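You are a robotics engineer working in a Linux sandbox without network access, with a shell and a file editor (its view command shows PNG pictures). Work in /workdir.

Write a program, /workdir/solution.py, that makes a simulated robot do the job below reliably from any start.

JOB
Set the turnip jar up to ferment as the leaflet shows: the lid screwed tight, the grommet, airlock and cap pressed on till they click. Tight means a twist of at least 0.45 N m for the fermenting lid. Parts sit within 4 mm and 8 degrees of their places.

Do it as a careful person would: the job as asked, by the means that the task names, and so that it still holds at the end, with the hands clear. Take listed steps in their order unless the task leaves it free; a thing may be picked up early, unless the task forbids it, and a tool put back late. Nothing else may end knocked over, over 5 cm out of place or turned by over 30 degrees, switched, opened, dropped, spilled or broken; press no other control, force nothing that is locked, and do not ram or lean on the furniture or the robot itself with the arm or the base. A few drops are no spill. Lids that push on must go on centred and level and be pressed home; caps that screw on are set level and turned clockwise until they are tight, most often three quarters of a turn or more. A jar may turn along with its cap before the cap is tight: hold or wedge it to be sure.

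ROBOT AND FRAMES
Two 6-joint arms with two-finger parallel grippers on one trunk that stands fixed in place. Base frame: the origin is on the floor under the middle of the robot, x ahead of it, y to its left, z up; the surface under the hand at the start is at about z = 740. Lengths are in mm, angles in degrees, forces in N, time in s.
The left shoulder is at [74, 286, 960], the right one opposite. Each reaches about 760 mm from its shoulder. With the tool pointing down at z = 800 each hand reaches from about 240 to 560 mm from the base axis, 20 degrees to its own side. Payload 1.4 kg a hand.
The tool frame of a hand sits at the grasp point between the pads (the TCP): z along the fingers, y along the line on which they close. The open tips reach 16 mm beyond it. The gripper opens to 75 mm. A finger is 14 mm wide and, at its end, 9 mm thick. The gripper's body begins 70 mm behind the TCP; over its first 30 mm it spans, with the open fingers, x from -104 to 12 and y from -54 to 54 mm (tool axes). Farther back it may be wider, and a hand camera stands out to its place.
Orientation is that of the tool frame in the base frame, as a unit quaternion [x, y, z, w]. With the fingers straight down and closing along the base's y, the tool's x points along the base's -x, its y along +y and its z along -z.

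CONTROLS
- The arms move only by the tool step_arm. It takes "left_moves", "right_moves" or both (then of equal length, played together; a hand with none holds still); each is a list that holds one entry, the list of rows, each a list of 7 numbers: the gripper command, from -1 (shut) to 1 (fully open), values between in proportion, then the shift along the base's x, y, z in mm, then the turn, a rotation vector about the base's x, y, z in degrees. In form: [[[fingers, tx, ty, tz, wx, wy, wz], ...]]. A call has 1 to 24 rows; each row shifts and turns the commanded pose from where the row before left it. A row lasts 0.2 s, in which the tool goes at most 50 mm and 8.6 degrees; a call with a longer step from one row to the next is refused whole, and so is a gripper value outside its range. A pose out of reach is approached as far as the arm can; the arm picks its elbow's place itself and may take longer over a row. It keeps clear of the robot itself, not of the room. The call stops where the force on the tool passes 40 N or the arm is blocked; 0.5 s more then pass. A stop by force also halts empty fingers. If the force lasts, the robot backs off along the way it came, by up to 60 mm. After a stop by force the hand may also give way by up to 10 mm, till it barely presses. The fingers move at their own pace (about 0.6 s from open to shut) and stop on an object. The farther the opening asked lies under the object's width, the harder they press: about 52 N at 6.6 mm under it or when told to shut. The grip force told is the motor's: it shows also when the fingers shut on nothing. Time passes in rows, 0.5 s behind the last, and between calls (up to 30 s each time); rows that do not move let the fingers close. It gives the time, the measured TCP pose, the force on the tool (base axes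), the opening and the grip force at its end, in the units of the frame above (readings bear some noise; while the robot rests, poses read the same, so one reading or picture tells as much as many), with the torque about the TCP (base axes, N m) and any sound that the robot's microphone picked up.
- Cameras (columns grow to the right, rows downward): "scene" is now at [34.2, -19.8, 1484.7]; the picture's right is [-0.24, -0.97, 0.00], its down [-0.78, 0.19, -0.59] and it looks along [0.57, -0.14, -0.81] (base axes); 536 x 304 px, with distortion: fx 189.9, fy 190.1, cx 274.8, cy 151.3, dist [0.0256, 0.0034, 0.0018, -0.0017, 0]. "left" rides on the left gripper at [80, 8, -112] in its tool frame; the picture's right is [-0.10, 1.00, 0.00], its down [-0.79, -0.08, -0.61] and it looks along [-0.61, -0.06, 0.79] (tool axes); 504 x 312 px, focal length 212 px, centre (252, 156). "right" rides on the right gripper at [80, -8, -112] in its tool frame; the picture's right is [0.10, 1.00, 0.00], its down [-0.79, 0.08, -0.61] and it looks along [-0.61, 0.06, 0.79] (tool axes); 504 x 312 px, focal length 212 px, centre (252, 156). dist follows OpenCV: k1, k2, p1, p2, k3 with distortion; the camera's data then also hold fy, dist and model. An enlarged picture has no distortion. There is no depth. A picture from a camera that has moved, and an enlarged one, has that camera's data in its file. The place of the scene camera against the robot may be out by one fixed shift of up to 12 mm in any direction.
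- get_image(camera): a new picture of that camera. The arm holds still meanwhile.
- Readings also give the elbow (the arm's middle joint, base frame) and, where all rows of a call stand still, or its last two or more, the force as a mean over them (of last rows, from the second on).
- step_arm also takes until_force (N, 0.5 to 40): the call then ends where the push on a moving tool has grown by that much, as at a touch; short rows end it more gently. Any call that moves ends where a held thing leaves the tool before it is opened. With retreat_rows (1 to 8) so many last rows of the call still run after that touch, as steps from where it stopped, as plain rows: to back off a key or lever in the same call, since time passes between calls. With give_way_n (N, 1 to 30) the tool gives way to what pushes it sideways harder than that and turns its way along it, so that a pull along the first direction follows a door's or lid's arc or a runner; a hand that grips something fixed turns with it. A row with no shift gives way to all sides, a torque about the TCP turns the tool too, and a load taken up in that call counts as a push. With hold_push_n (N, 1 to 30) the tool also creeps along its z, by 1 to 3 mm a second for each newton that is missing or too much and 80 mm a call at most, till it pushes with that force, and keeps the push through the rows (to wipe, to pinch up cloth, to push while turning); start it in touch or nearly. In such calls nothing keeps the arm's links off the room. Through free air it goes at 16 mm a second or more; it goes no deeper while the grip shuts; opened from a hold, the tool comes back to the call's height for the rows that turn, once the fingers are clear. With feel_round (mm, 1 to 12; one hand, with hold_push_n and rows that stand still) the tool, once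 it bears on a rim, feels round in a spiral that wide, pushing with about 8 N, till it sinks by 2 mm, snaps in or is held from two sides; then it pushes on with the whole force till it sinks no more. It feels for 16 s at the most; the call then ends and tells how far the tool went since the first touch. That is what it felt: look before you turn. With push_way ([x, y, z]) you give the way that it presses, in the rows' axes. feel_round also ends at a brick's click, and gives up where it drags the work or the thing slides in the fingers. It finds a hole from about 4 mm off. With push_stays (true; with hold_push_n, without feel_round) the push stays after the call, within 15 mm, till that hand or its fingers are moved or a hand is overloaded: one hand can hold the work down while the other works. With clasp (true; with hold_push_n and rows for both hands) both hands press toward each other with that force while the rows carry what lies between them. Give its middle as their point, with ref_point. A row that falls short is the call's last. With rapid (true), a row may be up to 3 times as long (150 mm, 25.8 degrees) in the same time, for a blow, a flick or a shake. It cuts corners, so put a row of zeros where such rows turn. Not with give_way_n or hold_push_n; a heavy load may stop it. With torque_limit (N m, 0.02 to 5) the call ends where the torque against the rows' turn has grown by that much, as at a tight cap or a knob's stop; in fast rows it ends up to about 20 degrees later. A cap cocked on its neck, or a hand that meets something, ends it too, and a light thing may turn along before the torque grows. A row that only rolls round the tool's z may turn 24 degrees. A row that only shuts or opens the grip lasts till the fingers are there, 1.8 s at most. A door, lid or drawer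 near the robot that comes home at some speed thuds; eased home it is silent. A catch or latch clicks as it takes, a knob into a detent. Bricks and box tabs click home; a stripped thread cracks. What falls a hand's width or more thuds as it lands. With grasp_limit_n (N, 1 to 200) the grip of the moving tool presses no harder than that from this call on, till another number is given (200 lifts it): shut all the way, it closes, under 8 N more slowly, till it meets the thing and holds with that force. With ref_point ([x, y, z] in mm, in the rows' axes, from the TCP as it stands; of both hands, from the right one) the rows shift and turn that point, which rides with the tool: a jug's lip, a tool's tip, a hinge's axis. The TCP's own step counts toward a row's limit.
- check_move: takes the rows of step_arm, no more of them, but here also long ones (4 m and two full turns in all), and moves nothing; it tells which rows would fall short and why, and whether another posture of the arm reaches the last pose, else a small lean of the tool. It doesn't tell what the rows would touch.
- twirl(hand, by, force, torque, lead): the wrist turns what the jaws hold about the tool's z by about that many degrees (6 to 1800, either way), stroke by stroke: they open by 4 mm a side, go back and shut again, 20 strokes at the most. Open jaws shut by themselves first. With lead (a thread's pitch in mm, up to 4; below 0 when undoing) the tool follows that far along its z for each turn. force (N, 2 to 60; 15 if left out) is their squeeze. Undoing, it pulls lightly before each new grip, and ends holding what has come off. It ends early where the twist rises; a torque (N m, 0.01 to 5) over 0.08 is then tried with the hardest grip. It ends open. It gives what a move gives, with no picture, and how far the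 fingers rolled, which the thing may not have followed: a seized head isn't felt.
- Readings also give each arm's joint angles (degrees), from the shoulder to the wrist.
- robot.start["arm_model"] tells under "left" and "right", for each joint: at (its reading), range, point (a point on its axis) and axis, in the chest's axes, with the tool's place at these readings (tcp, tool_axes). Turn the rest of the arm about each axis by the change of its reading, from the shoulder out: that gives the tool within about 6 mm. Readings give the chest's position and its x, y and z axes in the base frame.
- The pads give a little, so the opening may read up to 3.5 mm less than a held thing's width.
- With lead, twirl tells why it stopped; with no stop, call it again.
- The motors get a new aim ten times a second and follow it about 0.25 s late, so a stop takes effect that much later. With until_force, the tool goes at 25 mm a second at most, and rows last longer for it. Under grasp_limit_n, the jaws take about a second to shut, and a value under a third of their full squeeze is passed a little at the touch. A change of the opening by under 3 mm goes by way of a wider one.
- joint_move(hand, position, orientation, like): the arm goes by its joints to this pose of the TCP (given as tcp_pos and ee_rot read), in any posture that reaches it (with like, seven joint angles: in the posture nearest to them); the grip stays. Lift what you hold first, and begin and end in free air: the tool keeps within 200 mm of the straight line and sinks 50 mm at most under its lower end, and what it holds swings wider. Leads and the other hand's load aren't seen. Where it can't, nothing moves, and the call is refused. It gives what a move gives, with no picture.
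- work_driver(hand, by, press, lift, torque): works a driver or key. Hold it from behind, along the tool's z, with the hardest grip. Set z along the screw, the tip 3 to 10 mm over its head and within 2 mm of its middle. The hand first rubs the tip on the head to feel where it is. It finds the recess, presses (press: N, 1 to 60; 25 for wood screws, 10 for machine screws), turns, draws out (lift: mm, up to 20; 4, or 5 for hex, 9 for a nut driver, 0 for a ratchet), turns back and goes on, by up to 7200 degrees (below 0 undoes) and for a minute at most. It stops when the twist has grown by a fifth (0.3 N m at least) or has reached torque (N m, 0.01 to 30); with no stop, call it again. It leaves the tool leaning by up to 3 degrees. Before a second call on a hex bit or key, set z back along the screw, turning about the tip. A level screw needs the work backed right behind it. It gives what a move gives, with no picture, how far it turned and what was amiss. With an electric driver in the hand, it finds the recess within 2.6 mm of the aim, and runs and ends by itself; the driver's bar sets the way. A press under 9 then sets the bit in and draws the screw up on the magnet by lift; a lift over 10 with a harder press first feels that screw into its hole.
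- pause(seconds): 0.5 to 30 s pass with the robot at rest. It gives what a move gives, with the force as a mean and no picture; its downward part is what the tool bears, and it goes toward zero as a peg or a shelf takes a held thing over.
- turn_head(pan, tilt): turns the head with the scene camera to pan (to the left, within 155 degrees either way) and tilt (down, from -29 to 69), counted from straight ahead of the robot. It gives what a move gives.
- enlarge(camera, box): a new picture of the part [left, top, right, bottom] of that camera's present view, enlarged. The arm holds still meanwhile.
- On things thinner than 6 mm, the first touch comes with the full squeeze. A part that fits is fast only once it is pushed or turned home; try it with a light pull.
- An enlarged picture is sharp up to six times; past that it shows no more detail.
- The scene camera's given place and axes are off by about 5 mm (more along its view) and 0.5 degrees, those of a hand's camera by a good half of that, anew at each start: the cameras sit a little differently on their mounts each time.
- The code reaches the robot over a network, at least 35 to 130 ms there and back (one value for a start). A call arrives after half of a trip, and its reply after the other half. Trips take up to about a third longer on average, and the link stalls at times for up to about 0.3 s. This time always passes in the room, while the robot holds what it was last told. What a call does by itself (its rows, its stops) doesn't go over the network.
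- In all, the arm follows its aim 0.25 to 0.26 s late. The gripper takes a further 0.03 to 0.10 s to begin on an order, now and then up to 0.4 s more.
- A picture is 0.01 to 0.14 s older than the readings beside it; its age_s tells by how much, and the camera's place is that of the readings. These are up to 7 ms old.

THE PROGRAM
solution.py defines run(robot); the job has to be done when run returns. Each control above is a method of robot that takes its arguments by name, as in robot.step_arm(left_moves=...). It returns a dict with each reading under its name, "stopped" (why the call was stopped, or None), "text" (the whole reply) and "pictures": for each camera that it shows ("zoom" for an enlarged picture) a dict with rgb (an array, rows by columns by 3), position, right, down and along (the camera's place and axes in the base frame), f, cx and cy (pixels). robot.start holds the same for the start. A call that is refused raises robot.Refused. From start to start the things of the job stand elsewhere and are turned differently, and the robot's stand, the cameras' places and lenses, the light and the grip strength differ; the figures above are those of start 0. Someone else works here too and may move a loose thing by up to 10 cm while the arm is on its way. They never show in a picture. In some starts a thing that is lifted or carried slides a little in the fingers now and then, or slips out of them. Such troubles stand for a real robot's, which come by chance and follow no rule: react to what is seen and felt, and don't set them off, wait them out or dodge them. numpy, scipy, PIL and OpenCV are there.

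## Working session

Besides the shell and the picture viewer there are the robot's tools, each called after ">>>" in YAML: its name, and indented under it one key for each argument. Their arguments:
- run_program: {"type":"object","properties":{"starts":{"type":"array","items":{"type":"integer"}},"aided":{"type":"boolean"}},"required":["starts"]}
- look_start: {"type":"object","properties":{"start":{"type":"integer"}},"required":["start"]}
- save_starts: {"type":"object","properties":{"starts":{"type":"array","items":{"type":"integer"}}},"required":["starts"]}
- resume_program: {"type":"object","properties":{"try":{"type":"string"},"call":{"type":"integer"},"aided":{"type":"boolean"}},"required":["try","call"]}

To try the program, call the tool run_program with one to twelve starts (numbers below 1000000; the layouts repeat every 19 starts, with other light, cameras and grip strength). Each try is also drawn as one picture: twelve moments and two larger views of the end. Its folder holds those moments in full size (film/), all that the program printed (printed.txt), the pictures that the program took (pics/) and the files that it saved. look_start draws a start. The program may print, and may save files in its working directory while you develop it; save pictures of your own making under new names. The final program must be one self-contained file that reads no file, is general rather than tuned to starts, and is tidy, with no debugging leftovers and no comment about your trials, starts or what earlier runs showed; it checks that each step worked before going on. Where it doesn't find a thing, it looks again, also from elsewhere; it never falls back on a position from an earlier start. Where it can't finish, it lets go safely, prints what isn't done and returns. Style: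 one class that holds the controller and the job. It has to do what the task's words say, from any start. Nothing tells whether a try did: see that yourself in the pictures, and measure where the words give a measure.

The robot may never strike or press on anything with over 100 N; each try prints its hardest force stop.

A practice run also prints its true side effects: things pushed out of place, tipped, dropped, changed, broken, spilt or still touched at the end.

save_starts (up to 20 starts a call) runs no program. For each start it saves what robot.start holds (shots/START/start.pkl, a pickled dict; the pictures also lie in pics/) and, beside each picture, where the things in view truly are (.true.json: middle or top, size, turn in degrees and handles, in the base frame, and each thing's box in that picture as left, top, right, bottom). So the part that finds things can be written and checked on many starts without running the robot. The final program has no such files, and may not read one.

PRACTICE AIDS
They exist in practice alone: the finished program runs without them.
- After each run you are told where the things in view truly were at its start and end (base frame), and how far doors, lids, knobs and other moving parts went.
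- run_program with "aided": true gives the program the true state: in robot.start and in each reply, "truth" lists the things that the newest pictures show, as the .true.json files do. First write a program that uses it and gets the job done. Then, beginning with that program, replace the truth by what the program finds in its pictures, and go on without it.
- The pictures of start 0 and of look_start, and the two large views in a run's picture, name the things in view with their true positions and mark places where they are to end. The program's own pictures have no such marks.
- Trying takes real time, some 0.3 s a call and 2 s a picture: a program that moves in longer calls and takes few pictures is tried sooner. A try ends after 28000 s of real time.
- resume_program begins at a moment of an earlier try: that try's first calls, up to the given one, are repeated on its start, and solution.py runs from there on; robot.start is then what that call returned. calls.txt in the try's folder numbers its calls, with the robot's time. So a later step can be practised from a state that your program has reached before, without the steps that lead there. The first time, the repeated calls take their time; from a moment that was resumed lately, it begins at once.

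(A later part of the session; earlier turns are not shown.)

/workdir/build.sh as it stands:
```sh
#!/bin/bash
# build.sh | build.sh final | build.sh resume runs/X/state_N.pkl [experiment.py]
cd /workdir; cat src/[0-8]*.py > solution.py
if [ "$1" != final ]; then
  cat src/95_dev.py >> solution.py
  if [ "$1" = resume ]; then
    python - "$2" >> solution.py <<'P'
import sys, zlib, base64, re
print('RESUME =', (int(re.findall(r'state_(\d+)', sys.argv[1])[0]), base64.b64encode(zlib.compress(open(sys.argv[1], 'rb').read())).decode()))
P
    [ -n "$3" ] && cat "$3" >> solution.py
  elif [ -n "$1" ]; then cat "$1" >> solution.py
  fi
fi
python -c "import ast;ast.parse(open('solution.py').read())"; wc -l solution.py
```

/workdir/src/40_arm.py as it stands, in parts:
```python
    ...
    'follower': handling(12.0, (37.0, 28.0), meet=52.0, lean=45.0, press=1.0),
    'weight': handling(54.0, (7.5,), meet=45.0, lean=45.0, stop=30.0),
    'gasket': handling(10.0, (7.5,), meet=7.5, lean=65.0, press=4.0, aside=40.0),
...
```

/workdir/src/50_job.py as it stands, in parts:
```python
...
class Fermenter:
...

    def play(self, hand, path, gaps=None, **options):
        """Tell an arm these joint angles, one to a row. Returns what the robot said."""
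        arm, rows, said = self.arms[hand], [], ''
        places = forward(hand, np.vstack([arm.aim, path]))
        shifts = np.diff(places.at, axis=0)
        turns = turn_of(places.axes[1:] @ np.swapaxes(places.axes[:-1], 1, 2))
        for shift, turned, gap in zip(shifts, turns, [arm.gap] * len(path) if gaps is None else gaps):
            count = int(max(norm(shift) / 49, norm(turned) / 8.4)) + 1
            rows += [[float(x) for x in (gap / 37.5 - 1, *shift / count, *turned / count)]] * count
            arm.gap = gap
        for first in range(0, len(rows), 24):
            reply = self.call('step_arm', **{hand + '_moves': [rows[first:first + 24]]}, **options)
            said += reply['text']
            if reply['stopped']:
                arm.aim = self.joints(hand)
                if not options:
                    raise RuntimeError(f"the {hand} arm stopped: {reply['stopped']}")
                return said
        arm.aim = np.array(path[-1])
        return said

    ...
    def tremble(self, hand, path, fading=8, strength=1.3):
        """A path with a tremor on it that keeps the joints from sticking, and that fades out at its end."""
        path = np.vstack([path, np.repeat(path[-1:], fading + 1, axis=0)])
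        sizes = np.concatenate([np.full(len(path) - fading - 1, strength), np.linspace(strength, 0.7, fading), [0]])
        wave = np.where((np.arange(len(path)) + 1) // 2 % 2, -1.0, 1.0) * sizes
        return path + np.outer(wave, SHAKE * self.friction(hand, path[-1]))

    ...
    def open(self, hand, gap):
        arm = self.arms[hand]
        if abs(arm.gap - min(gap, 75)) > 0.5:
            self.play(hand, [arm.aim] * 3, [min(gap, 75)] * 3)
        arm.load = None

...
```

```bash
cd /workdir && sed -n 471,919p src/50_job.py
```

```text
                continue
            rise = part.meet + 14 - part.stop if fitting else rise_over(name, at, hold) + 8
            postures = inverse(hand, place, axes, error)
            cost = (strain(postures) + strain(inverse(hand, place + rise * UP, axes, error))) / 2
            cost += 8 * axes[:, 2, 1] ** 2
            reached = np.isfinite(cost)
            if reached.any():
                room = clearances(forward(hand, postures[reached], error), hand_balls(min(part.width + 16, 75)),
                                  self.obstacles(hand, but))
                room = room[:, 16:].min(1) if fitting else np.minimum(3 * room[:, :4].min(1) + 14, room[:, 4:].min(1))
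                cost[reached] += np.where(room > 2, 3 * ramp(room, 18, 2) ** 2, np.inf)
            costs[h, k][usable] = cost
        if fitting:
            costs += (((TILTS - 30) / 25) ** 2).clip(0, 4)[:, None]
        return Data(cost=costs.min(-1), heading=HEADINGS[costs.argmin(-1)], all=costs)

    def free_spots(self, name, but):
        """Some flat, open places at which a part can be put down."""
        radius = max(SHAPES[name].radius, SHAPES[name].height / 2)
        grid = np.array([(x, y, 0) for x in np.arange(self.edge + radius + 22, 600, 12.0) for y in range(-420, 421, 12)])
        heights = self.ground(grid[:, None] + [(radius + 16) * level(heading) for heading in range(0, 360, 30)])
        grid[:, 2] = heights.max(1)
        raised = [each for each in self.obstacles('left', but) if len(each.half) == 2 or each.half[0] < 100]
        room = distance_to(raised, grid + 10 * UP) - radius
        good = (np.ptp(heights, axis=1) < 1) & (room > 18)
        grid, room = grid[good], room[good]
        wishes = [(self.edge + 50, 0), (self.edge + 50, 170), (self.edge + 50, -170), (420, 290), (420, -290), (460, 0)]
        best = {int(np.argmin(np.linalg.norm(grid[:, :2] - wish, axis=1) + 3 * np.maximum(60 - room, 0))) for wish in wishes}
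        return [grid[k] for k in sorted(best)]

    def stopovers(self, thing):
        """Ways to put a part down so as to grip it anew: the pose to let go in, and the costs of both grips."""
        name, found = thing.name, []
        for spot in self.free_spots(name, thing):
            for tilt, height in rest_poses(name):
                for heading in range(0, 360, 45) if 0 < tilt < 180 else [0]:
                    rest = pose(spot + height * UP, about(2, heading) @ about(1, tilt) @ UP)
                    again = self.grips(name, rest, thing)
                    risk = 6.0 if name == 'cup' and tilt == 0 else 0.0 if tilt == 0 else 1.0
                    found.append(Data(at=rest, put=again, again=again, risk=risk))
                    for way in range(0, 360, 90) if tilt == 0 and PARTS[name].lean else ():
                        leaning = pose(spot, about(2, way) @ about(1, PARTS[name].lean) @ UP)
                        leaning.at[2] += spot[2] - ring_points(name, leaning)[:, 2].min()
                        found.append(Data(at=leaning, put=self.grips(name, leaning, thing), again=again, risk=2.0))
        return found

    def plan(self, thing, near=None):
        """How to grip a part, and whether to take it to the jar or first to a stopover."""
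        name = thing.name
        seat = self.seat(name)
        seat.at = seat.at + PARTS[name].stop * UP
        here, there = self.grips(name, thing, thing), self.grips(name, seat, thing, fitting=True)
        if near:
            h, axes = list(SIDES).index(near), self.tool(near).axes
            agree = (frame(thing.axis) @ tool(*np.meshgrid(HEADINGS, TILTS)) * axes).sum((-1, -2))
            here.all[h] += np.minimum(2 * (3 - agree), 1.0) - 1.5
            here.cost, here.heading = here.all.min(-1), HEADINGS[here.all.argmin(-1)]
        onward, stopovers = [there.cost], []
        if (here.cost + there.cost).min() > 6.5:
            stopovers = self.stopovers(thing)
            for _ in range(3):
                least = np.min(onward, axis=0)
                onward = [there.cost] + [5 + stop.risk + stop.put.cost + (stop.again.cost + least).min()
                                         for stop in stopovers]
        total = here.cost + np.array(onward)
        if not np.isfinite(total.min()):
            raise RuntimeError(f'no way to bring the {name} to the jar')
        goal, *grip = np.unravel_index(total.argmin(), total.shape)
        grip, stop = tuple(grip), stopovers[goal - 1] if goal else Data(at=seat, put=there)
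        hold, tilt = holds(name)[grip[1]], TILTS[grip[2]]
        return Data(hand=list(SIDES)[grip[0]], hold=hold, tilt=tilt, stopover=stop.at if goal else None, cost=total.min(),
                    axes=grip_on(thing, hold, here.heading[grip], tilt)[1],
                    axes_there=grip_on(stop.at, hold, stop.put.heading[grip], tilt)[1])

    # ------------------------------------------------------------ fetching a part

    def fetch(self, name):
        """Pick up a part of this kind. Returns the plan by which it is held."""
        thing, near = self.locate(name), None
        for _ in range(4):
            plan = self.plan(thing, near)
            hand, rise = plan.hand, rise_over(name, thing, plan.hold)
            at = thing.at + plan.hold[0] * thing.axis + plan.hold[1] * plan.axes[:, 1] - plan.axes @ PAD
            if hand == near and norm(self.tool(hand).at - at) < rise + 75:
                break
            if near not in (None, hand):
                self.park(near)
            self.open(hand, 75)
            ways = np.array([(rise + up) * UP - back * plan.axes[:, 2] for back, up in ((45, 5), (25, 20), (0, 8))])
            postures = inverse(hand, at + ways, plan.axes, self.cameras[hand].error)
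            postures = postures[np.isfinite(strain(postures))]
            self.travel(hand, postures[np.argmax(np.minimum(self.room(hand, postures), 12))])
            seen, near = self.inspect(hand, thing), hand
            if seen is None:
                self.things = [other for other in self.things if other is not thing]
                raise RuntimeError(f'the {name} is not where it was seen')
            thing = seen
        else:
            raise RuntimeError(f'no settled view of the {name}')
        self.pick(thing, plan)
        return plan

    def locate(self, name):
        found = [thing for thing in self.things if thing.name == name]
        if not found:
            raise RuntimeError(f'the {name} is not to be seen')
        return min(found, key=lambda thing: self.plan(thing).cost) if len(found) > 1 else found[0]

    def pick(self, thing, plan):
        name, hand, part = thing.name, plan.hand, PARTS[thing.name]
        axes, rise = plan.axes, rise_over(thing.name, thing, plan.hold)
        grip = lambda: thing.at + plan.hold[0] * thing.axis + plan.hold[1] * axes[:, 1] - axes @ PAD
        self.open(hand, part.width + 18)
        self.travel(hand, self.solve(hand, grip() + (rise + 6) * UP, axes))
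        self.ease(hand, grip() + rise * UP, axes, 1.6)
        before = pose(thing.at, thing.axis)
        if self.inspect(hand, thing, anew=False) is not thing:
            raise RuntimeError(f'the {name} has moved')
        axes = turn(swing(before.axis, thing.axis)) @ axes
        self.ease(hand, grip() + 5 * UP, axes)
        self.ease(hand, grip(), axes, 2.0, free=False)
        here = self.tool(hand)
        self.things = [other for other in self.things if other is not thing]
        self.shut(hand, part.width)
        at = (thing.at - here.at) @ here.axes
        self.arms[hand].load = Data(name=name, at=np.array([at[0], -plan.hold[1], at[2]]), axis=thing.axis @ here.axes)
        self.shift(hand, 45 * UP, 0.4)
        self.check_load(hand)

    def holding(self, hand, goal, axes):
        """Place and axes, near these, of the tool that brings the part in its fingers to a pose."""
        load = self.arms[hand].load
        axes = turn(swing(axes @ load.axis, goal.axis)) @ axes
        return goal.at - axes @ load.at, axes

    def put_down(self, hand, goal, axes):
        load = self.arms[hand].load
        at, axes = self.holding(hand, goal, axes)
        self.travel(hand, self.solve(hand, at + 30 * UP, axes))
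        self.check_load(hand)
        at, axes = self.holding(hand, goal, axes)
        self.ease(hand, at + 8 * UP, axes)
        self.ease(hand, at - 1.5 * UP, axes, 2.0, free=False)
        thing = self.new_thing(load.name, self.load_pose(hand))
        self.open(hand, PARTS[load.name].width + 16)
        self.shift(hand, (rise_over(load.name, thing, (0, 0)) + 20) * UP, 0.3)
        self.things.append(thing)

    # ------------------------------------------------------------ fitting a part

    def seat(self, name):
        """The pose that a part has in its place."""
        if name == 'weight':
            follower = self.fitted[0]
            return pose(follower.at + (14 * len(self.fitted) - 27) * follower.axis, follower.axis)
        under = self.fitted[-1] if len(self.fitted) > 3 else self.jar
        under = self.fitted[6] if name == 'cap' else under
        return stacked([under.name, name], under)[1][1]

    def sight_jar(self, hand):
        """Find the jar anew, by the plainest thing that is fixed to it."""
        mark = self.fitted[min(len(self.fitted) - 1, 4)] if len(self.fitted) > 3 else self.jar
        others = self.others(mark)
        for reach in (25.0, 120.0):
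            view = self.look(hand, around(mark.name, mark, reach))
            if mark is self.jar:
                seen = find_jar(view, mark, reach, others=others)
            else:
                seen = fit(mark.name, search(mark.name, mark, view, reach)[0], [view], others, 7.0, 2.0, (20, 20, 3))
            if seen.score > 0.55 and seen.seen > 0.3:
                self.move_jar(seen.at - mark.at)
                return
        raise RuntimeError('the jar is not where it was seen')

    def check_seat(self, hand, name):
        """Look closely at what the part goes on."""
        under = self.jar if name in ('follower', 'gasket', 'lid') else self.fitted[
            {'weight': 0, 'grommet': 4, 'cup': 4}.get(name, 6)]
        loose = under.name in ('follower', 'cup')
        view, others, seen = self.look(hand, around(under.name, under, 7.0)), self.others(under), under
        for slack in (5.0, 2.0):
            seen = fit(under.name, seen, [view], others, slack, 2.0 if loose else 0.7, (3.0, 3.0, 1.0))
        if seen.score < 0.4:
            raise RuntimeError(f'the {under.name} is not where it was seen')
        if loose:
            under.at, under.axis = seen.at, seen.axis
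        else:
            self.move_jar(seen.at - under.at)

    def bring_over(self, plan, name):
        """Hold the part just over its seat, lined up by the camera. Returns the tool's pose with the part home."""
        hand, part, axes = plan.hand, PARTS[name], plan.axes_there
        meet = part.meet - (14 * (len(self.fitted) - 1) if name == 'weight' else 0)
        at, axes = self.holding(hand, self.seat(name), axes)
        back = unit((axes[:, 0] - axes[:, 2]) * [1, 1, 0])
        ways = [(meet + 35) * UP + 35 * back + side * axes[:, 1] for side in (-85, 85, -50, 50)]
        postures = inverse(hand, at + ways, axes, self.cameras[hand].error)
        self.travel(hand, postures[np.argmin(strain(postures) + [0, 0, 3, 3])])
        self.sight_jar(hand)
        at, axes = self.holding(hand, self.seat(name), axes)
        self.travel(hand, self.solve(hand, at + (meet + 20) * UP, axes))
        for _ in range(3):
            self.ease(hand, at + (meet + 9) * UP, axes, 2.0)
            self.check_load(hand)
            self.check_seat(hand, name)
            at, axes = self.holding(hand, self.seat(name), axes)
            if norm((self.tool(hand).at - at)[:2]) < 4:
                return at, axes, meet
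        raise RuntimeError(f'the {name} does not line up')

    def pushing(self, hand, postures, forces):
        """What to tell the arm, so that the part in its fingers pushes down with these forces in these postures."""
        error, point = self.cameras[hand].error, self.arms[hand].load.at
        return np.array([q + lean_on(hand, q, error, point, -force * UP) for q, force in zip(postures, forces)])

    def lean(self, hand, at, axes, before, force, radius=0.0, rows=4):
        """Change the tool's downward push at this pose, and feel round in a spiral. Returns what the robot said."""
        rising = int(abs(force - before) / 3) + 1
        forces = np.append(np.linspace(before, force, rising + 1)[1:], np.full(rows, force))
        shares = np.append(np.zeros(rising), np.arange(1, rows + 1) / rows)
        spiral = [radius * min(2 * share, 1, 8 * (1 - share)) * level(900 * share) for share in shares]
        path = self.pushing(hand, self.solve(hand, at + np.array(spiral), axes), forces)
        return self.play(hand, self.tremble(hand, path, 2, 1.1))

    def height_over(self, hand, at):
        return float(self.tool(hand).at[2] - at[2])

    def enter(self, hand, at, axes, meet):
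        """Feel the part into the mouth of its seat. Tells whether it has sunk in."""
        self.ease(hand, at + (meet + 4) * UP, axes, 2.0, within=1.5)
        self.play(hand, self.tremble(hand, self.line(hand, at + (meet - 9) * UP, axes, 1.5), 3))
        dbg('touch', self.tool(hand).at - at, meet)
        for radius in (2.5, 4.5):
            height = self.height_over(hand, at)
            if height < meet - 5:
                break
            self.lean(hand, at + (height - 1) * UP, axes, 1.5, 3.0, radius, 18)
            dbg('enter', self.tool(hand).at - at, self.now[hand + '_force'])
        return self.height_over(hand, at) < meet - 5

    def press(self, hand, at, axes, most):
        """Press the part down, ever harder up to a force. Tells whether it has clicked."""
        before, clicked = 0.0, False
        for force in np.append(np.arange(4.0, most, 4.0), most):
            clicked, before = 'click' in self.lean(hand, at, axes, before, force), force
            dbg('press', force, self.tool(hand).at - at, self.now[hand + '_force'], versus(self.arms[hand].load.name, self.load_pose(hand)))
            if clicked:
                break
        self.lean(hand, at + (self.height_over(hand, at) + 0.35 * before) * UP, axes, before, 0.0, rows=1)
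        return clicked

    def insert(self, plan, name):
        hand, part = plan.hand, PARTS[name]
        for _ in range(3):
            at, axes, meet = self.bring_over(plan, name)
            if self.enter(hand, at, axes, meet) or name in ('gasket', 'grommet', 'cap'):
                break
            self.shift(hand, 25 * UP, 0.3)
        else:
            raise RuntimeError(f'the {name} does not go in')
        stop = part.stop - (part.meet - meet)
        if name == 'weight':
            at[:2] += (self.jar.at - self.seat(name).at)[:2]
        if part.press < CLICK:
            self.play(hand, self.tremble(hand, self.line(hand, at + stop * UP, axes, 2.5), 5))
        dbg(name, 'lowered', self.tool(hand).at - at)
        if part.press:
            self.press(hand, at + stop * UP, axes, part.press)
        seat = self.seat(name)
        self.open(hand, part.width + (7 if name == 'weight' else 14))
        self.fitted.append(Data(name=name, at=seat.at, axis=UP))
        self.shift(hand, (meet - stop + 35) * UP, 0.3)
        self.confirm(hand, name)

    def confirm(self, hand, name):
        part = self.fitted[-1]
        view = self.look(hand, around(name, part, 12.0))
        seen = fit(name, part, [view], self.others(part), 7.0, 6.0, (5.0, 5.0, 8.0))
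        dbg('confirm', name, sc(), versus(name, seen), 'over jar', seen.at - self.jar.at + 75 * UP)
        if seen.score > 0.5 and name in ('follower', 'cup'):
            part.at = seen.at

    # ------------------------------------------------------------ screwing the lid on

    def stroke_range(self, hand):
        """The cost of a hand's turning the lid, its tilt, and the headings between which it can turn it."""
        lid = self.fitted[4]
        costs = self.grips('lid', pose(lid.at), lid, fitting=True).all[list(SIDES).index(hand), 0]
        usable = (costs < costs.min() + 1.5) & (TILTS[:, None] > 10)
        k = np.argmax(usable.sum(1) - np.minimum(costs.min(1), 99))
        if not usable[k].any():
            return Data(cost=np.inf)
        first = last = costs[k].argmin()
        while usable[k, (first + 1) % len(HEADINGS)] and first - last < 10:
            first += 1
        while usable[k, last - 1] and first - last < 11:
            last -= 1
        return Data(cost=costs[k].min(), tilt=TILTS[k], first=10.0 * first - 180, last=10.0 * last - 180)

    def stroke(self, hand, way, degrees, force, step, enough):
        """Grip the lid's knob and turn it clockwise, pushing down, till the twist is enough. Returns the twist."""
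        lid, hold, arm = self.fitted[4], holds('lid')[0], self.arms[hand]
        grip = lambda heading: grip_on(pose(lid.at), hold, heading, way.tilt)
        self.open(hand, 72)
        at, axes = grip(way.first)
        self.travel(hand, self.solve(hand, at + 30 * UP, axes))
        self.ease(hand, at + 16 * UP, axes, 2.0)
        view = self.look(hand, around('lid', lid, 10.0))
        seen = fit('lid', lid, [view], (), 8.0, 2.0, (8.0, 8.0, 4.0))
        seen = fit('lid', seen, [view], (), 2.0, 2.0, 3.0)
        if seen.score < 0.45:
            raise RuntimeError('the lid is not where it was seen')
        self.move_jar((seen.at - lid.at) * [1, 1, 0])
        lid.at = seen.at
        self.ease(hand, *grip(way.first), 2.0, free=False)
        self.shut(hand, PARTS['lid'].width)
        here = self.tool(hand)
        arm.load = Data(name='lid', at=(lid.at - here.at) @ here.axes * [1, 0, 1], axis=here.axes[2])
        swung = lambda by: (lid.at + about(2, -by) @ (here.at - lid.at), about(2, -by) @ here.axes)
        self.lean(hand, *swung(0), 0.0, force, rows=1)
        turned = twist = 0.0
        while turned < degrees and twist < enough:
            angles = np.linspace(turned, min(turned + step, degrees), int(step / 5) + 2)[1:]
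            self.play(hand, self.pushing(hand, [self.solve(hand, *swung(by)) for by in angles], [force] * len(angles)))
            turned, twist = angles[-1], self.now[hand + '_moment'][2]
            dbg('stroke', turned, twist, self.now[hand + '_force'], lid_truth(self))
        turned = -turn_of(self.tool(hand).axes @ here.axes.T)[2]
        self.lean(hand, *swung(turned), force, 0.0, rows=1)
        self.open(hand, 72)
        self.shift(hand, 35 * UP, 0.5)
        return twist

    def screw(self):
        """Run the lid down its thread till it is snug; its push on the table keeps the jar from turning so far."""
        ways = {hand: self.stroke_range(hand) for hand in SIDES}
        hand = min(SIDES, key=lambda hand: ways[hand].cost + self.arms[hand].parked)
        self.park(OTHER[hand])
        way = ways[hand]
        dbg(hand, way)
        for _ in range(int(1100 / (way.first - way.last))):
            if self.stroke(hand, way, way.first - way.last, 20.0, 25.0, 0.32) >= 0.32:
                self.snug = True
                return
        raise RuntimeError('the lid does not take its thread')

    def handle_grip(self, heading, aslant, tilt):
        axes = tool(heading + 180 + aslant, tilt)
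        return self.jar.at + 86 * level(heading) - axes @ (PAD - [0, 0, 6]), axes

    def plan_hold(self):
        """Which hand is to hold the jar's handle, how, and how far the jar must be turned for it first."""
        options = []
        slants, tilts = (each.ravel() for each in np.meshgrid(np.arange(-40, 41, 10.0), np.arange(40, 71, 10.0)))
        loose = np.vstack([[0, 0, 0], *(ring_points(thing.name, thing) for thing in self.things)])
        for by in range(0, 200, 10):
            heading = self.handle - by
            if by and distance_to([handle_block(self.jar, heading - 15)], loose).min() < 5:
                break
            for hand, side in SIDES.items():
                error, (at, axes) = self.cameras[hand].error, self.handle_grip(heading, slants, tilts)
                postures, backed = (inverse(hand, at - back * axes[..., 2], axes, error) for back in (0, 45))
                cost = (strain(postures) + strain(backed)) / 2 + (slants / 30) ** 2 + (by > 0) * (2 + by / 60)
                cost[abs(wrap(side * (heading + slants) - 110)) > 50] = np.inf
                for k in np.flatnonzero(np.isfinite(cost)):
                    room = clearances(forward(hand, np.array([postures[k], backed[k]]), error), hand_balls(44),
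                                      self.obstacles(hand, 'handle')).min()
                    if room > 6:
                        options.append(Data(cost=cost[k] + 3 * ramp(room, 18, 4) ** 2, hand=hand, by=by,
                                            aslant=slants[k], tilt=tilts[k]))
        return min(options, key=lambda option: option.cost, default=None)

    def hold_handle(self, hold):
        hand = hold.hand
        self.open(hand, 44)
        at, axes = self.handle_grip(self.handle, hold.aslant, hold.tilt)
        self.travel(hand, self.solve(hand, at - 45 * axes[:, 2], axes))
        self.look(hand, around('jar', self.jar, 30.0))
        self.ease(hand, at, axes, free=False)
        self.play(hand, [self.arms[hand].aim] * 8, [38, 32, 26, 20, 14, 0, 0, 0])
        dbg('handle', self.now[hand + '_finger_gap'], self.tool(hand).at - at, lid_truth(self))
        if not 5 < self.now[hand + '_finger_gap'] < 25:
            raise RuntimeError('the handle is not in the fingers')

    def tighten(self):
        """Twist the lid tight while the other hand holds the jar by its handle."""
        hold = self.plan_hold()
        dbg(hold)
        if hold is None:
            raise RuntimeError('no hand can hold the jar')
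        hand = OTHER[hold.hand]
        if hold.by:
            way = self.stroke_range(hand)
            self.stroke(hand, way, min(hold.by, way.first - way.last), 3.0, 50.0, TIGHT)
            self.handle -= min(hold.by, way.first - way.last)
            return
        self.hold_handle(hold)
        way = self.stroke_range(hand)
        dbg(way)
        for _ in range(4):
            self.tight = self.stroke(hand, way, min(way.first - way.last, 50), 16.0, 4.0, TIGHT) >= TIGHT
            if self.tight:
                break
        self.open(hold.hand, 44)
        self.shift(hold.hand, -50 * self.tool(hold.hand).axes[:, 2], 0.4)

    # ------------------------------------------------------------ the job

    def prepare(self):
        self.call('turn_head', pan=0, tilt=60)
        for hand in SIDES:
            self.park(hand)
        self.snap('scene')
        self.survey()
        for hand in SIDES:
            self.calibrate(hand)
            self.park(hand)

    def step(self):
        if len(self.fitted) == 5 and not self.snug:
            return self.screw()
        self.survey()
        if len(self.fitted) == 5 and not self.tight:
            return self.tighten()
        name = ORDER[len(self.fitted)]
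        plan = self.fetch(name)
        if plan.stopover:
            self.put_down(plan.hand, plan.stopover, plan.axes_there)
        else:
            self.insert(plan, name)

    def work(self):
        if not self.ready:
            self.prepare()
            self.ready = True
        troubles = 0
        while len(self.fitted) < len(ORDER):
            try:
                self.step()
            except RuntimeError as trouble:
                print('Trying again:', trouble)
                troubles += 1
                if troubles > 2 or any(arm.load for arm in self.arms.values()):
                    raise
        for hand in SIDES:
            self.park(hand)


def run(robot):
    Fermenter(robot).work()
```

```bash
cd /workdir && cat rv.py tr.py; python tr.py 020 100 113 left weight jar; python rv.py 020 111 112
```

```text
"""Offline access to the views of a run: L=load('011'); v=view(L,n); show(L,[n,..],'tmp/a.png')"""
import glob, pickle, zlib, json, sys
import numpy as np, cv2
for f in sorted(glob.glob('/workdir/src/[1-4]*.py')): exec(open(f).read())
np.set_printoptions(precision=1, suppress=True, linewidth=200)
def load(run):
    d = glob.glob(f'/workdir/runs/{run}*')[0]
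    L = pickle.load(open(d + '/log.pkl', 'rb')); L['dir'] = d
    return L
def j_age(L, f): return dict(L['files'])[f].get('age_s', 0)
def picture(L, n):
    c, k, r = L['log'][n - 1 - L['first']]
    name = 'zoom' if c == 'enlarge' else k['camera']
    p = dict(r['pictures'][name])
    if 'files' not in L: L['files'] = [(f[:-5], json.load(open(f))) for f in sorted(glob.glob(L['dir'] + '/pics/*.json'))]
    same = [f for f, j in L['files'] if f.endswith(name) and abs(j['cx'] - p['cx']) < 0.11 and abs(j['cy'] - p['cy']) < 0.11 and abs(j['f'] - p['f']) < 0.11 and norm(np.array(j['position']) - p['position']) < 0.2]
    f = min(same, key=lambda f: abs(j_age(L, f) - p.get('age_s', 0)) * 1000 + abs(int(f.split('/')[-1][:3]) - n) * 0.01)
    p['rgb'] = cv2.imread(f + '.png')[..., ::-1].copy()
    return p
def entry(L, n): return [v for v in L['views'] if v['n'] == n][0]
def view(L, n):
    e = entry(L, n); p = picture(L, n)
    v = make_view(p, e['colour']); v.eye, v.axes, v.raw = e['eye'], e['axes'], p['rgb']
    v.hidden = np.frombuffer(zlib.decompress(e['hidden']), np.uint8).reshape(v.hidden.shape).astype(np.float32)
    v.fits = e['fits']
    return v
def draw(v, items, others=(), gain=1.3):
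    im = np.clip(v.raw[..., ::-1] * gain, 0, 255).astype(np.uint8).copy()
    for (names, at), col in zip(items, [(0, 255, 0), (0, 255, 255), (255, 0, 255), (255, 255, 0)] * 3):
        names = [names] if isinstance(names, str) else names
        mem = stacked(names, at)
        for n, m in mem:
            for x, y in edges_in_view(n, m, v, [*others, *(o for o in mem if o[1] is not m)]).pixels: cv2.circle(im, (int(round(x)), int(round(y))), 1, col, -1)
    return im
def sheet(ims, out='/workdir/tmp/a.png', cols=3, scale=1.0):
    h, w = max(i.shape[0] for i in ims), max(i.shape[1] for i in ims)
    ims = [np.pad(i, ((0, h - i.shape[0]), (0, w - i.shape[1]), (0, 0))) for i in ims]
    ims += [np.zeros_like(ims[0])] * (-len(ims) % cols)
    im = np.vstack([np.hstack(ims[k:k + cols]) for k in range(0, len(ims), cols)])
    cv2.imwrite(out, cv2.resize(im, None, fx=scale, fy=scale, interpolation=cv2.INTER_AREA))
def show(L, ns, cols=3, scale=None):
    ims = []
    for n in ns:
        try:
            v = view(L, n)
            last = {}
            for names, start, others, a, r in v.fits: last[str(names)] = (names, r, others)
            im = draw(v, [(a, b) for a, b, _ in last.values()], list(last.values())[-1][2] if last else ())
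            txt = ' '.join('%s %.2f' % (a, b.score) for a, b, _ in last.values())
        except IndexError:
            im, txt = picture(L, n)['rgb'][..., ::-1].copy(), ''
        cv2.putText(im, f'{n} {txt}', (4, 16), 0, 0.55, (255, 255, 255), 2); ims.append(im)
    sheet(ims, cols=min(cols, len(ims)), scale=scale or min(1, 1400 / (ims[0].shape[1] * min(cols, len(ims)))))
if __name__ == '__main__':
    show(load(sys.argv[1]), [int(a) for a in sys.argv[2:]])
import sys
from rv import *
L=load(sys.argv[1]); a,b=int(sys.argv[2]),int(sys.argv[3]); h=sys.argv[4] if len(sys.argv)>4 else None
for n in range(a,b+1):
    if not 0<=n-1-L['first']<len(L['log']): continue
    c,k,r=L['log'][n-1-L['first']]
    if c not in('step_arm','pause'): continue
    for hand in SIDES:
        if hand+'_moves' in k or hand==h:
            rows=np.array(k[hand+'_moves'][0]) if hand+'_moves' in k else np.zeros((0,7))
            tt=[(t['name'].split()[-1][:3],t['centre'],t['tilt'],t['yaw']) for t in r.get('truth') or [] if any(w in t['name'] for w in sys.argv[5:])]
            print(n,hand[0],len(rows),rows[:,1:4].sum(0),'pos',r[hand+'_tcp_pos'],'F',r[hand+'_force'],'M',r[hand+'_moment'],'gap',r[hand+'_finger_gap'],(r['stopped'] or '')[:60],*tt)
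100 l 17 [ -71.1 -275.1  134.2] pos [436.0, 92.5, 937.2] F [0.0, 1.0, -4.0] M [0.01, -0.06, 0.06] gap 53.3  ('jar', [407.0, 32.0, 815.0], 0, -81.0) ('wei', [437.0, 106.0, 912.0], 3, -161.0) ('wei', [309.0, 343.0, 747.0], 0, 90.0) ('gas', [548.0, 224.0, 761.0], 0, -88.0)
102 l 10 [-31.4 -91.  -12.2] pos [405.3, -1.1, 956.4] F [0.6, 0.1, 1.2] M [0.02, 0.04, -0.06] gap 53.3  ('jar', [407.0, 32.0, 815.0], 0, -81.0) ('wei', [411.0, 16.0, 931.0], 1, -164.0) ('wei', [309.0, 343.0, 747.0], 0, 90.0) ('gas', [548.0, 224.0, 761.0], 0, -88.0)
103 l 15 [  0.1  -0.1 -11. ] pos [403.1, -1.5, 925.4] F [0.3, 0.2, -1.0] M [0.01, 0.0, -0.02] gap 53.3  ('jar', [407.0, 32.0, 815.0], 0, -81.0) ('wei', [408.0, 17.0, 899.0], 2, -163.0) ('wei', [309.0, 343.0, 747.0], 0, 90.0) ('gas', [548.0, 224.0, 761.0], 0, -88.0)
106 l 12 [ 0.1 -3.2  2.2] pos [405.2, -4.7, 929.9] F [2.5, -2.0, 0.3] M [0.03, 0.05, 0.03] gap 53.3  ('jar', [407.0, 32.0, 815.0], 0, -81.0) ('wei', [410.0, 12.0, 902.0], 1, -163.0) ('wei', [309.0, 343.0, 747.0], 0, 90.0) ('gas', [548.0, 224.0, 761.0], 0, -88.0)
107 l 11 [-2.  -0.  -2.3] pos [401.9, -4.2, 927.9] F [1.0, -0.2, 0.1] M [0.01, 0.05, -0.02] gap 53.3  ('jar', [407.0, 32.0, 815.0], 0, -81.0) ('wei', [407.0, 13.0, 901.0], 0, -164.0) ('wei', [309.0, 343.0, 747.0], 0, 90.0) ('gas', [548.0, 224.0, 761.0], 0, -88.0)
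108 l 13 [  1.5  -0.6 -13.3] pos [403.1, -5.8, 912.2] F [0.3, 0.4, -1.3] M [-0.02, -0.01, -0.02] gap 53.3  ('jar', [407.0, 32.0, 815.0], 0, -81.0) ('wei', [409.0, 12.0, 885.0], 0, -163.0) ('wei', [309.0, 343.0, 747.0], 0, 90.0) ('gas', [548.0, 224.0, 761.0], 0, -88.0)
109 l 9 [ 0.5 -1.9 -6. ] pos [403.2, -7.7, 907.7] F [-1.1, 2.1, -1.9] M [-0.04, -0.01, -0.02] gap 53.3  ('jar', [407.0, 32.0, 815.0], 0, -81.0) ('wei', [409.0, 10.0, 881.0], 0, -163.0) ('wei', [309.0, 343.0, 747.0], 0, 90.0) ('gas', [548.0, 224.0, 761.0], 0, -88.0)
110 l 3 [0. 0. 0.] pos [403.5, -7.4, 907.9] F [-0.4, 1.3, -2.2] M [-0.2, 0.14, -0.02] gap 58.5  ('jar', [406.0, 32.0, 815.0], 0, -81.0) ('wei', [409.0, 10.0, 849.0], 0, -163.0) ('wei', [309.0, 343.0, 747.0], 0, 90.0) ('gas', [548.0, 224.0, 761.0], 0, -88.0)
111 l 10 [-0.4  0.4 50.1] pos [386.5, 7.7, 919.3] F [-5.8, 5.5, -14.3] M [-0.18, -0.21, -0.04] gap 58.7  ('jar', [384.0, 50.0, 828.0], 3, -81.0) ('wei', [388.0, 27.0, 861.0], 3, -164.0) ('wei', [309.0, 343.0, 747.0], 0, 90.0) ('gas', [548.0, 224.0, 761.0], 0, -88.0)
113 l 16 [-113.4  381.4  141.3] pos [283.3, 369.4, 1081.5] F [3.9, 0.1, -8.9] M [0.14, -0.18, 0.1] gap 58.7  ('jar', [265.0, 368.0, 990.0], 2, -28.0) ('wei', [283.0, 357.0, 1025.0], 2, -111.0) ('wei', [309.0, 343.0, 747.0], 0, 90.0) ('gas', [548.0, 224.0, 761.0], 0, -88.0)Traceback (most recent call last):
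  File "/workdir/rv.py", line 45, in show
    v = view(L, n)
  File "/workdir/rv.py", line 22, in view
    e = entry(L, n); p = picture(L, n)
  File "/workdir/rv.py", line 20, in entry
    def entry(L, n): return [v for v in L['views'] if v['n'] == n][0]
                            ~~~~~~~~~~~~~~~~~~~~~~~~~~~~~~~~~~~~~~^^^
IndexError: list index out of range

During handling of the above exception, another exception occurred:

Traceback (most recent call last):
  File "/workdir/rv.py", line 55, in <module>
    show(load(sys.argv[1]), [int(a) for a in sys.argv[2:]])
    ~~~~^^^^^^^^^^^^^^^^^^^^^^^^^^^^^^^^^^^^^^^^^^^^^^^^^^^
  File "/workdir/rv.py", line 51, in show
    im, txt = picture(L, n)['rgb'][..., ::-1].copy(), ''
              ~~~~~~~^^^^^^
  File "/workdir/rv.py", line 13, in picture
    name = 'zoom' if c == 'enlarge' else k['camera']
                                         ~^^^^^^^^^^
KeyError: 'camera'
```

```bash
cd /workdir && python - <<'P'
import re
p='src/50_job.py'; s=open(p).read()
s=s.replace("""        self.open(hand, part.width + (7 if name == 'weight' else 14))
""","""        if name == 'weight':
            self.open(hand, 57.5)
            self.open(hand, 36)
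        else:
            self.open(hand, part.width + 14)
""")
s=s.replace("""                if not options:
                    raise""","""                if not options and not bearing:
                    raise""")
s=s.replace("def play(self, hand, path, gaps=None, **options):","def play(self, hand, path, gaps=None, bearing=False, **options):")
s=s.replace("return self.play(hand, self.tremble(hand, path, 2, 1.1))","return self.play(hand, self.tremble(hand, path, 2, 1.1), bearing=True)")
open(p,'w').write(s)
p='src/40_arm.py'; s=open(p).read()
s=s.replace("meet=45.0, lean=45.0, stop=30.0","meet=45.0, lean=45.0, stop=36.0")
open(p,'w').write(s)
P
ls runs/020_start6/ | head -20; cat runs/020_start6/printed.txt | cut -c1-220 | tail -30
```

```text
calls.txt
film
film.png
log.pkl
pics
printed.txt
solution.py
state_045.pkl
state_078.pkl
state_112.pkl
state_121.pkl
state_129.pkl
[121 176s] RAISE survey the jar is not to be seen sc0.20 seen0.80
Trying again: the jar is not to be seen
[121 176s] --- step 2 weight cpu29
[129 176s] RAISE survey the jar is not to be seen sc0.24 seen0.73
Trying again: the jar is not to be seen
[129 176s] --- step 2 weight cpu32
[137 176s] RAISE survey the jar is not to be seen sc0.24 seen0.73
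Trying again: the jar is not to be seen
Traceback (most recent call last):
  File "solution.py", line 1898, in run
    globals().get('experiment', Fermenter.work)(DEV.bot)
    ~~~~~~~~~~~~~~~~~~~~~~~~~~~~~~~~~~~~~~~~~~~^^^^^^^^^
  File "solution.py", line 1806, in work
    self.step()
    ~~~~~~~~~^^
  File "solution.py", line 1841, in new
    r = old(self, *a, **k)
  File "solution.py", line 1789, in step
    self.survey()
    ~~~~~~~~~~~^^
  File "solution.py", line 1841, in new
    r = old(self, *a, **k)
  File "solution.py", line 1208, in survey
    self.survey_jar(top, allowed)
    ~~~~~~~~~~~~~~~^^^^^^^^^^^^^^
  File "solution.py", line 1228, in survey_jar
    raise RuntimeError('the jar is not to be seen')
RuntimeError: the jar is not to be seen

[137 176s] END cpu34
```

```bash
cd /workdir && ./build.sh resume runs/020_start6/state_078.pkl
```

```text
1908 solution.py
```

>>> resume_program:
  try: "020_start6"
  call: 78
  aided: true

```text
start 6: the program ran to its end; ended at 669 s after 300 calls; force stops 0; side effects: pj grommet is still touched; picture: runs/021_start6/film.png
truly, at the start (base frame, mm): turnip jar middle [407.0, 32.0, 815.0], turned -81.0 degrees; pickle follower middle [366.0, 247.0, 772.0], turned -155.0 degrees; stoneware weight middle [507.0, 360.0, 755.0], turned -103.0 degrees; stoneware weight middle [309.0, 343.0, 747.0], turned 90.0 degrees; jar gasket middle [548.0, 224.0, 761.0], turned -88.0 degrees; airlock bell middle [319.0, -250.0, 757.0], turned 129.0 degrees; fermenting lid middle [567.0, -146.0, 766.0], turned -5.0 degrees; lid grommet middle [381.0, -104.0, 758.0], turned -91.0 degrees; airlock cup middle [607.0, -283.0, 782.0], turned -83.0 degrees; airlock cap middle [448.0, -335.0, 752.0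], turned -151.0 degrees; white fermenting board middle [491.0, 277.0, 748.0], turned -88.0 degrees; grey fermenting board middle [482.0, -197.0, 754.0], turned -87.0 degrees
truly, at the end (base frame, mm): turnip jar middle [410.0, 32.0, 815.0], turned -82.0 degrees; pickle follower middle [412.0, 14.0, 862.0], turned 175.0 degrees; stoneware weight middle [413.0, 14.0, 849.0], turned -164.0 degrees; stoneware weight middle [412.0, 15.0, 863.0], turned 78.0 degrees; jar gasket middle [412.0, 11.0, 888.0], turned -115.0 degrees; airlock bell middle [319.0, -250.0, 757.0], turned 129.0 degrees; fermenting lid middle [412.0, 11.0, 895.0], turned -162.0 degrees; lid grommet middle [425.0, 18.0, 926.0], turned -45.0 degrees; airlock cup middle [607.0, -283.0, 782.0], turned -83.0 degrees; airlock cap middle [448.0, -335.0, 752.0], turned -151.0 degrees; grey fermenting board middle [482.0, -197.0, 754.0], turned -87.0 degrees; white fermenting board middle [491.0, 277.0, 748.0], turned -88.0 degrees; fermenting leaflet middle [770.0, -30.0, 873.0], turned -82.0 degrees
0.56
[339 597s] inspect grommet sc0.84 seen1.00 [ 382.5 -104.7  758.3] T0.0 err [-8.5  2.3 -0.7] trueT2 yaw-89.0
[339 597s] pick grommet right [7.8 0. ] 40.0 hd20->40 cost-0.7 
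[343 605s] inspect grommet sc0.01 seen1.00 None
[343 605s] RAISE pick the grommet has moved sc0.01 seen1.00
Trying again: the grommet has moved
[343 605s] --- step 5 grommet cpu36
[352 609s] survey ['gro_T90', 'cup', 'bel_T163', 'cap'] jar [411.3   9.5 816.1] 97.0 sc0.56
[355 618s] inspect grommet sc0.82 seen1.00 [ 467.1 -126.7  760. ] T89.5 err [-1.9 -0.7 -1. ] trueT90 yaw-97.0
[355 618s] pick grommet right [7.8 0. ] 90.0 hd-7->40 cost2.9 
[359 626s] inspect grommet sc0.87 seen1.00 [ 466.3 -127.3  760.4] T89.3 err [-2.7 -1.3 -0.6] trueT90 yaw-97.0
[364 637s] load sc0.89 seen0.69 gap 24.8 [7.8 0.  8.3] phi89.8 [ 462.1 -129.1  785. ] T90.8 err [-2.9 -2.1 -0. ] trueT91 yaw-97.0
[367 645s] sight sc0.84 seen0.81 lid [407.2   7.3 896.1] T0.5 err [-4.8 -3.7  1.1] trueT0 yaw-162.0
[370 651s] load sc0.51 seen0.68 gap 24.8 [ 2.3  1.7 -0.4] phi83.5 [399.2   4.4 937.4] T8.4 err [-11.8  -8.6   6.4] trueT2 yaw-41.0
[371 651s] seat sc0.53 seen0.82 lid [409.2   7.7 897.1] T0.8 err [-2.8 -3.3  2.1] trueT0 yaw-162.0
[373 657s] load sc0.44 seen0.70 gap 24.8 [ 4.1  4.  -8.5] phi58.1 [400.6   3.5 934.2] T25.5 err [-18.4 -12.5   6.2] trueT10 yaw-41.0
[374 657s] seat sc0.64 seen0.84 lid [409.8   7.1 896.7] T0.5 err [-2.2 -3.9  1.7] trueT0 yaw-162.0
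[377 668s] load sc0.38 seen0.59 gap 24.8 [15.2  1.4 -3.8] phi27.2 [410.6   7.2 926.1] T31.8 err [-14.4 -10.8   0.1] trueT33 yaw-45.0
[378 668s] seat sc0.80 seen0.89 lid [411.3   8.2 896.1] T0.9 err [-0.7 -2.8  1.1] trueT0 yaw-162.0
[378 668s] RAISE step the grommet does not line up sc0.80 seen0.89
Trying again: the grommet does not line up
Traceback (most recent call last):
  File "solution.py", line 1902, in run
    globals().get('experiment', Fermenter.work)(DEV.bot)
    ~~~~~~~~~~~~~~~~~~~~~~~~~~~~~~~~~~~~~~~~~~~^^^^^^^^^
  File "solution.py", line 1810, in work
    self.step()
    ~~~~~~~~~^^
  File "solution.py", line 1845, in new
    r = old(self, *a, **k)
  File "solution.py", line 1801, in step
    self.insert(plan, name)
    ~~~~~~~~~~~^^^^^^^^^^^^
  File "solution.py", line 1623, in insert
    at, axes, meet = self.bring_over(plan, name)
                     ~~~~~~~~~~~~~~~^^^^^^^^^^^^
  File "solution.py", line 1577, in bring_over
    raise RuntimeError(f'the {name} does not line up')
RuntimeError: the grommet does not line up

[378 668s] END cpu44
```

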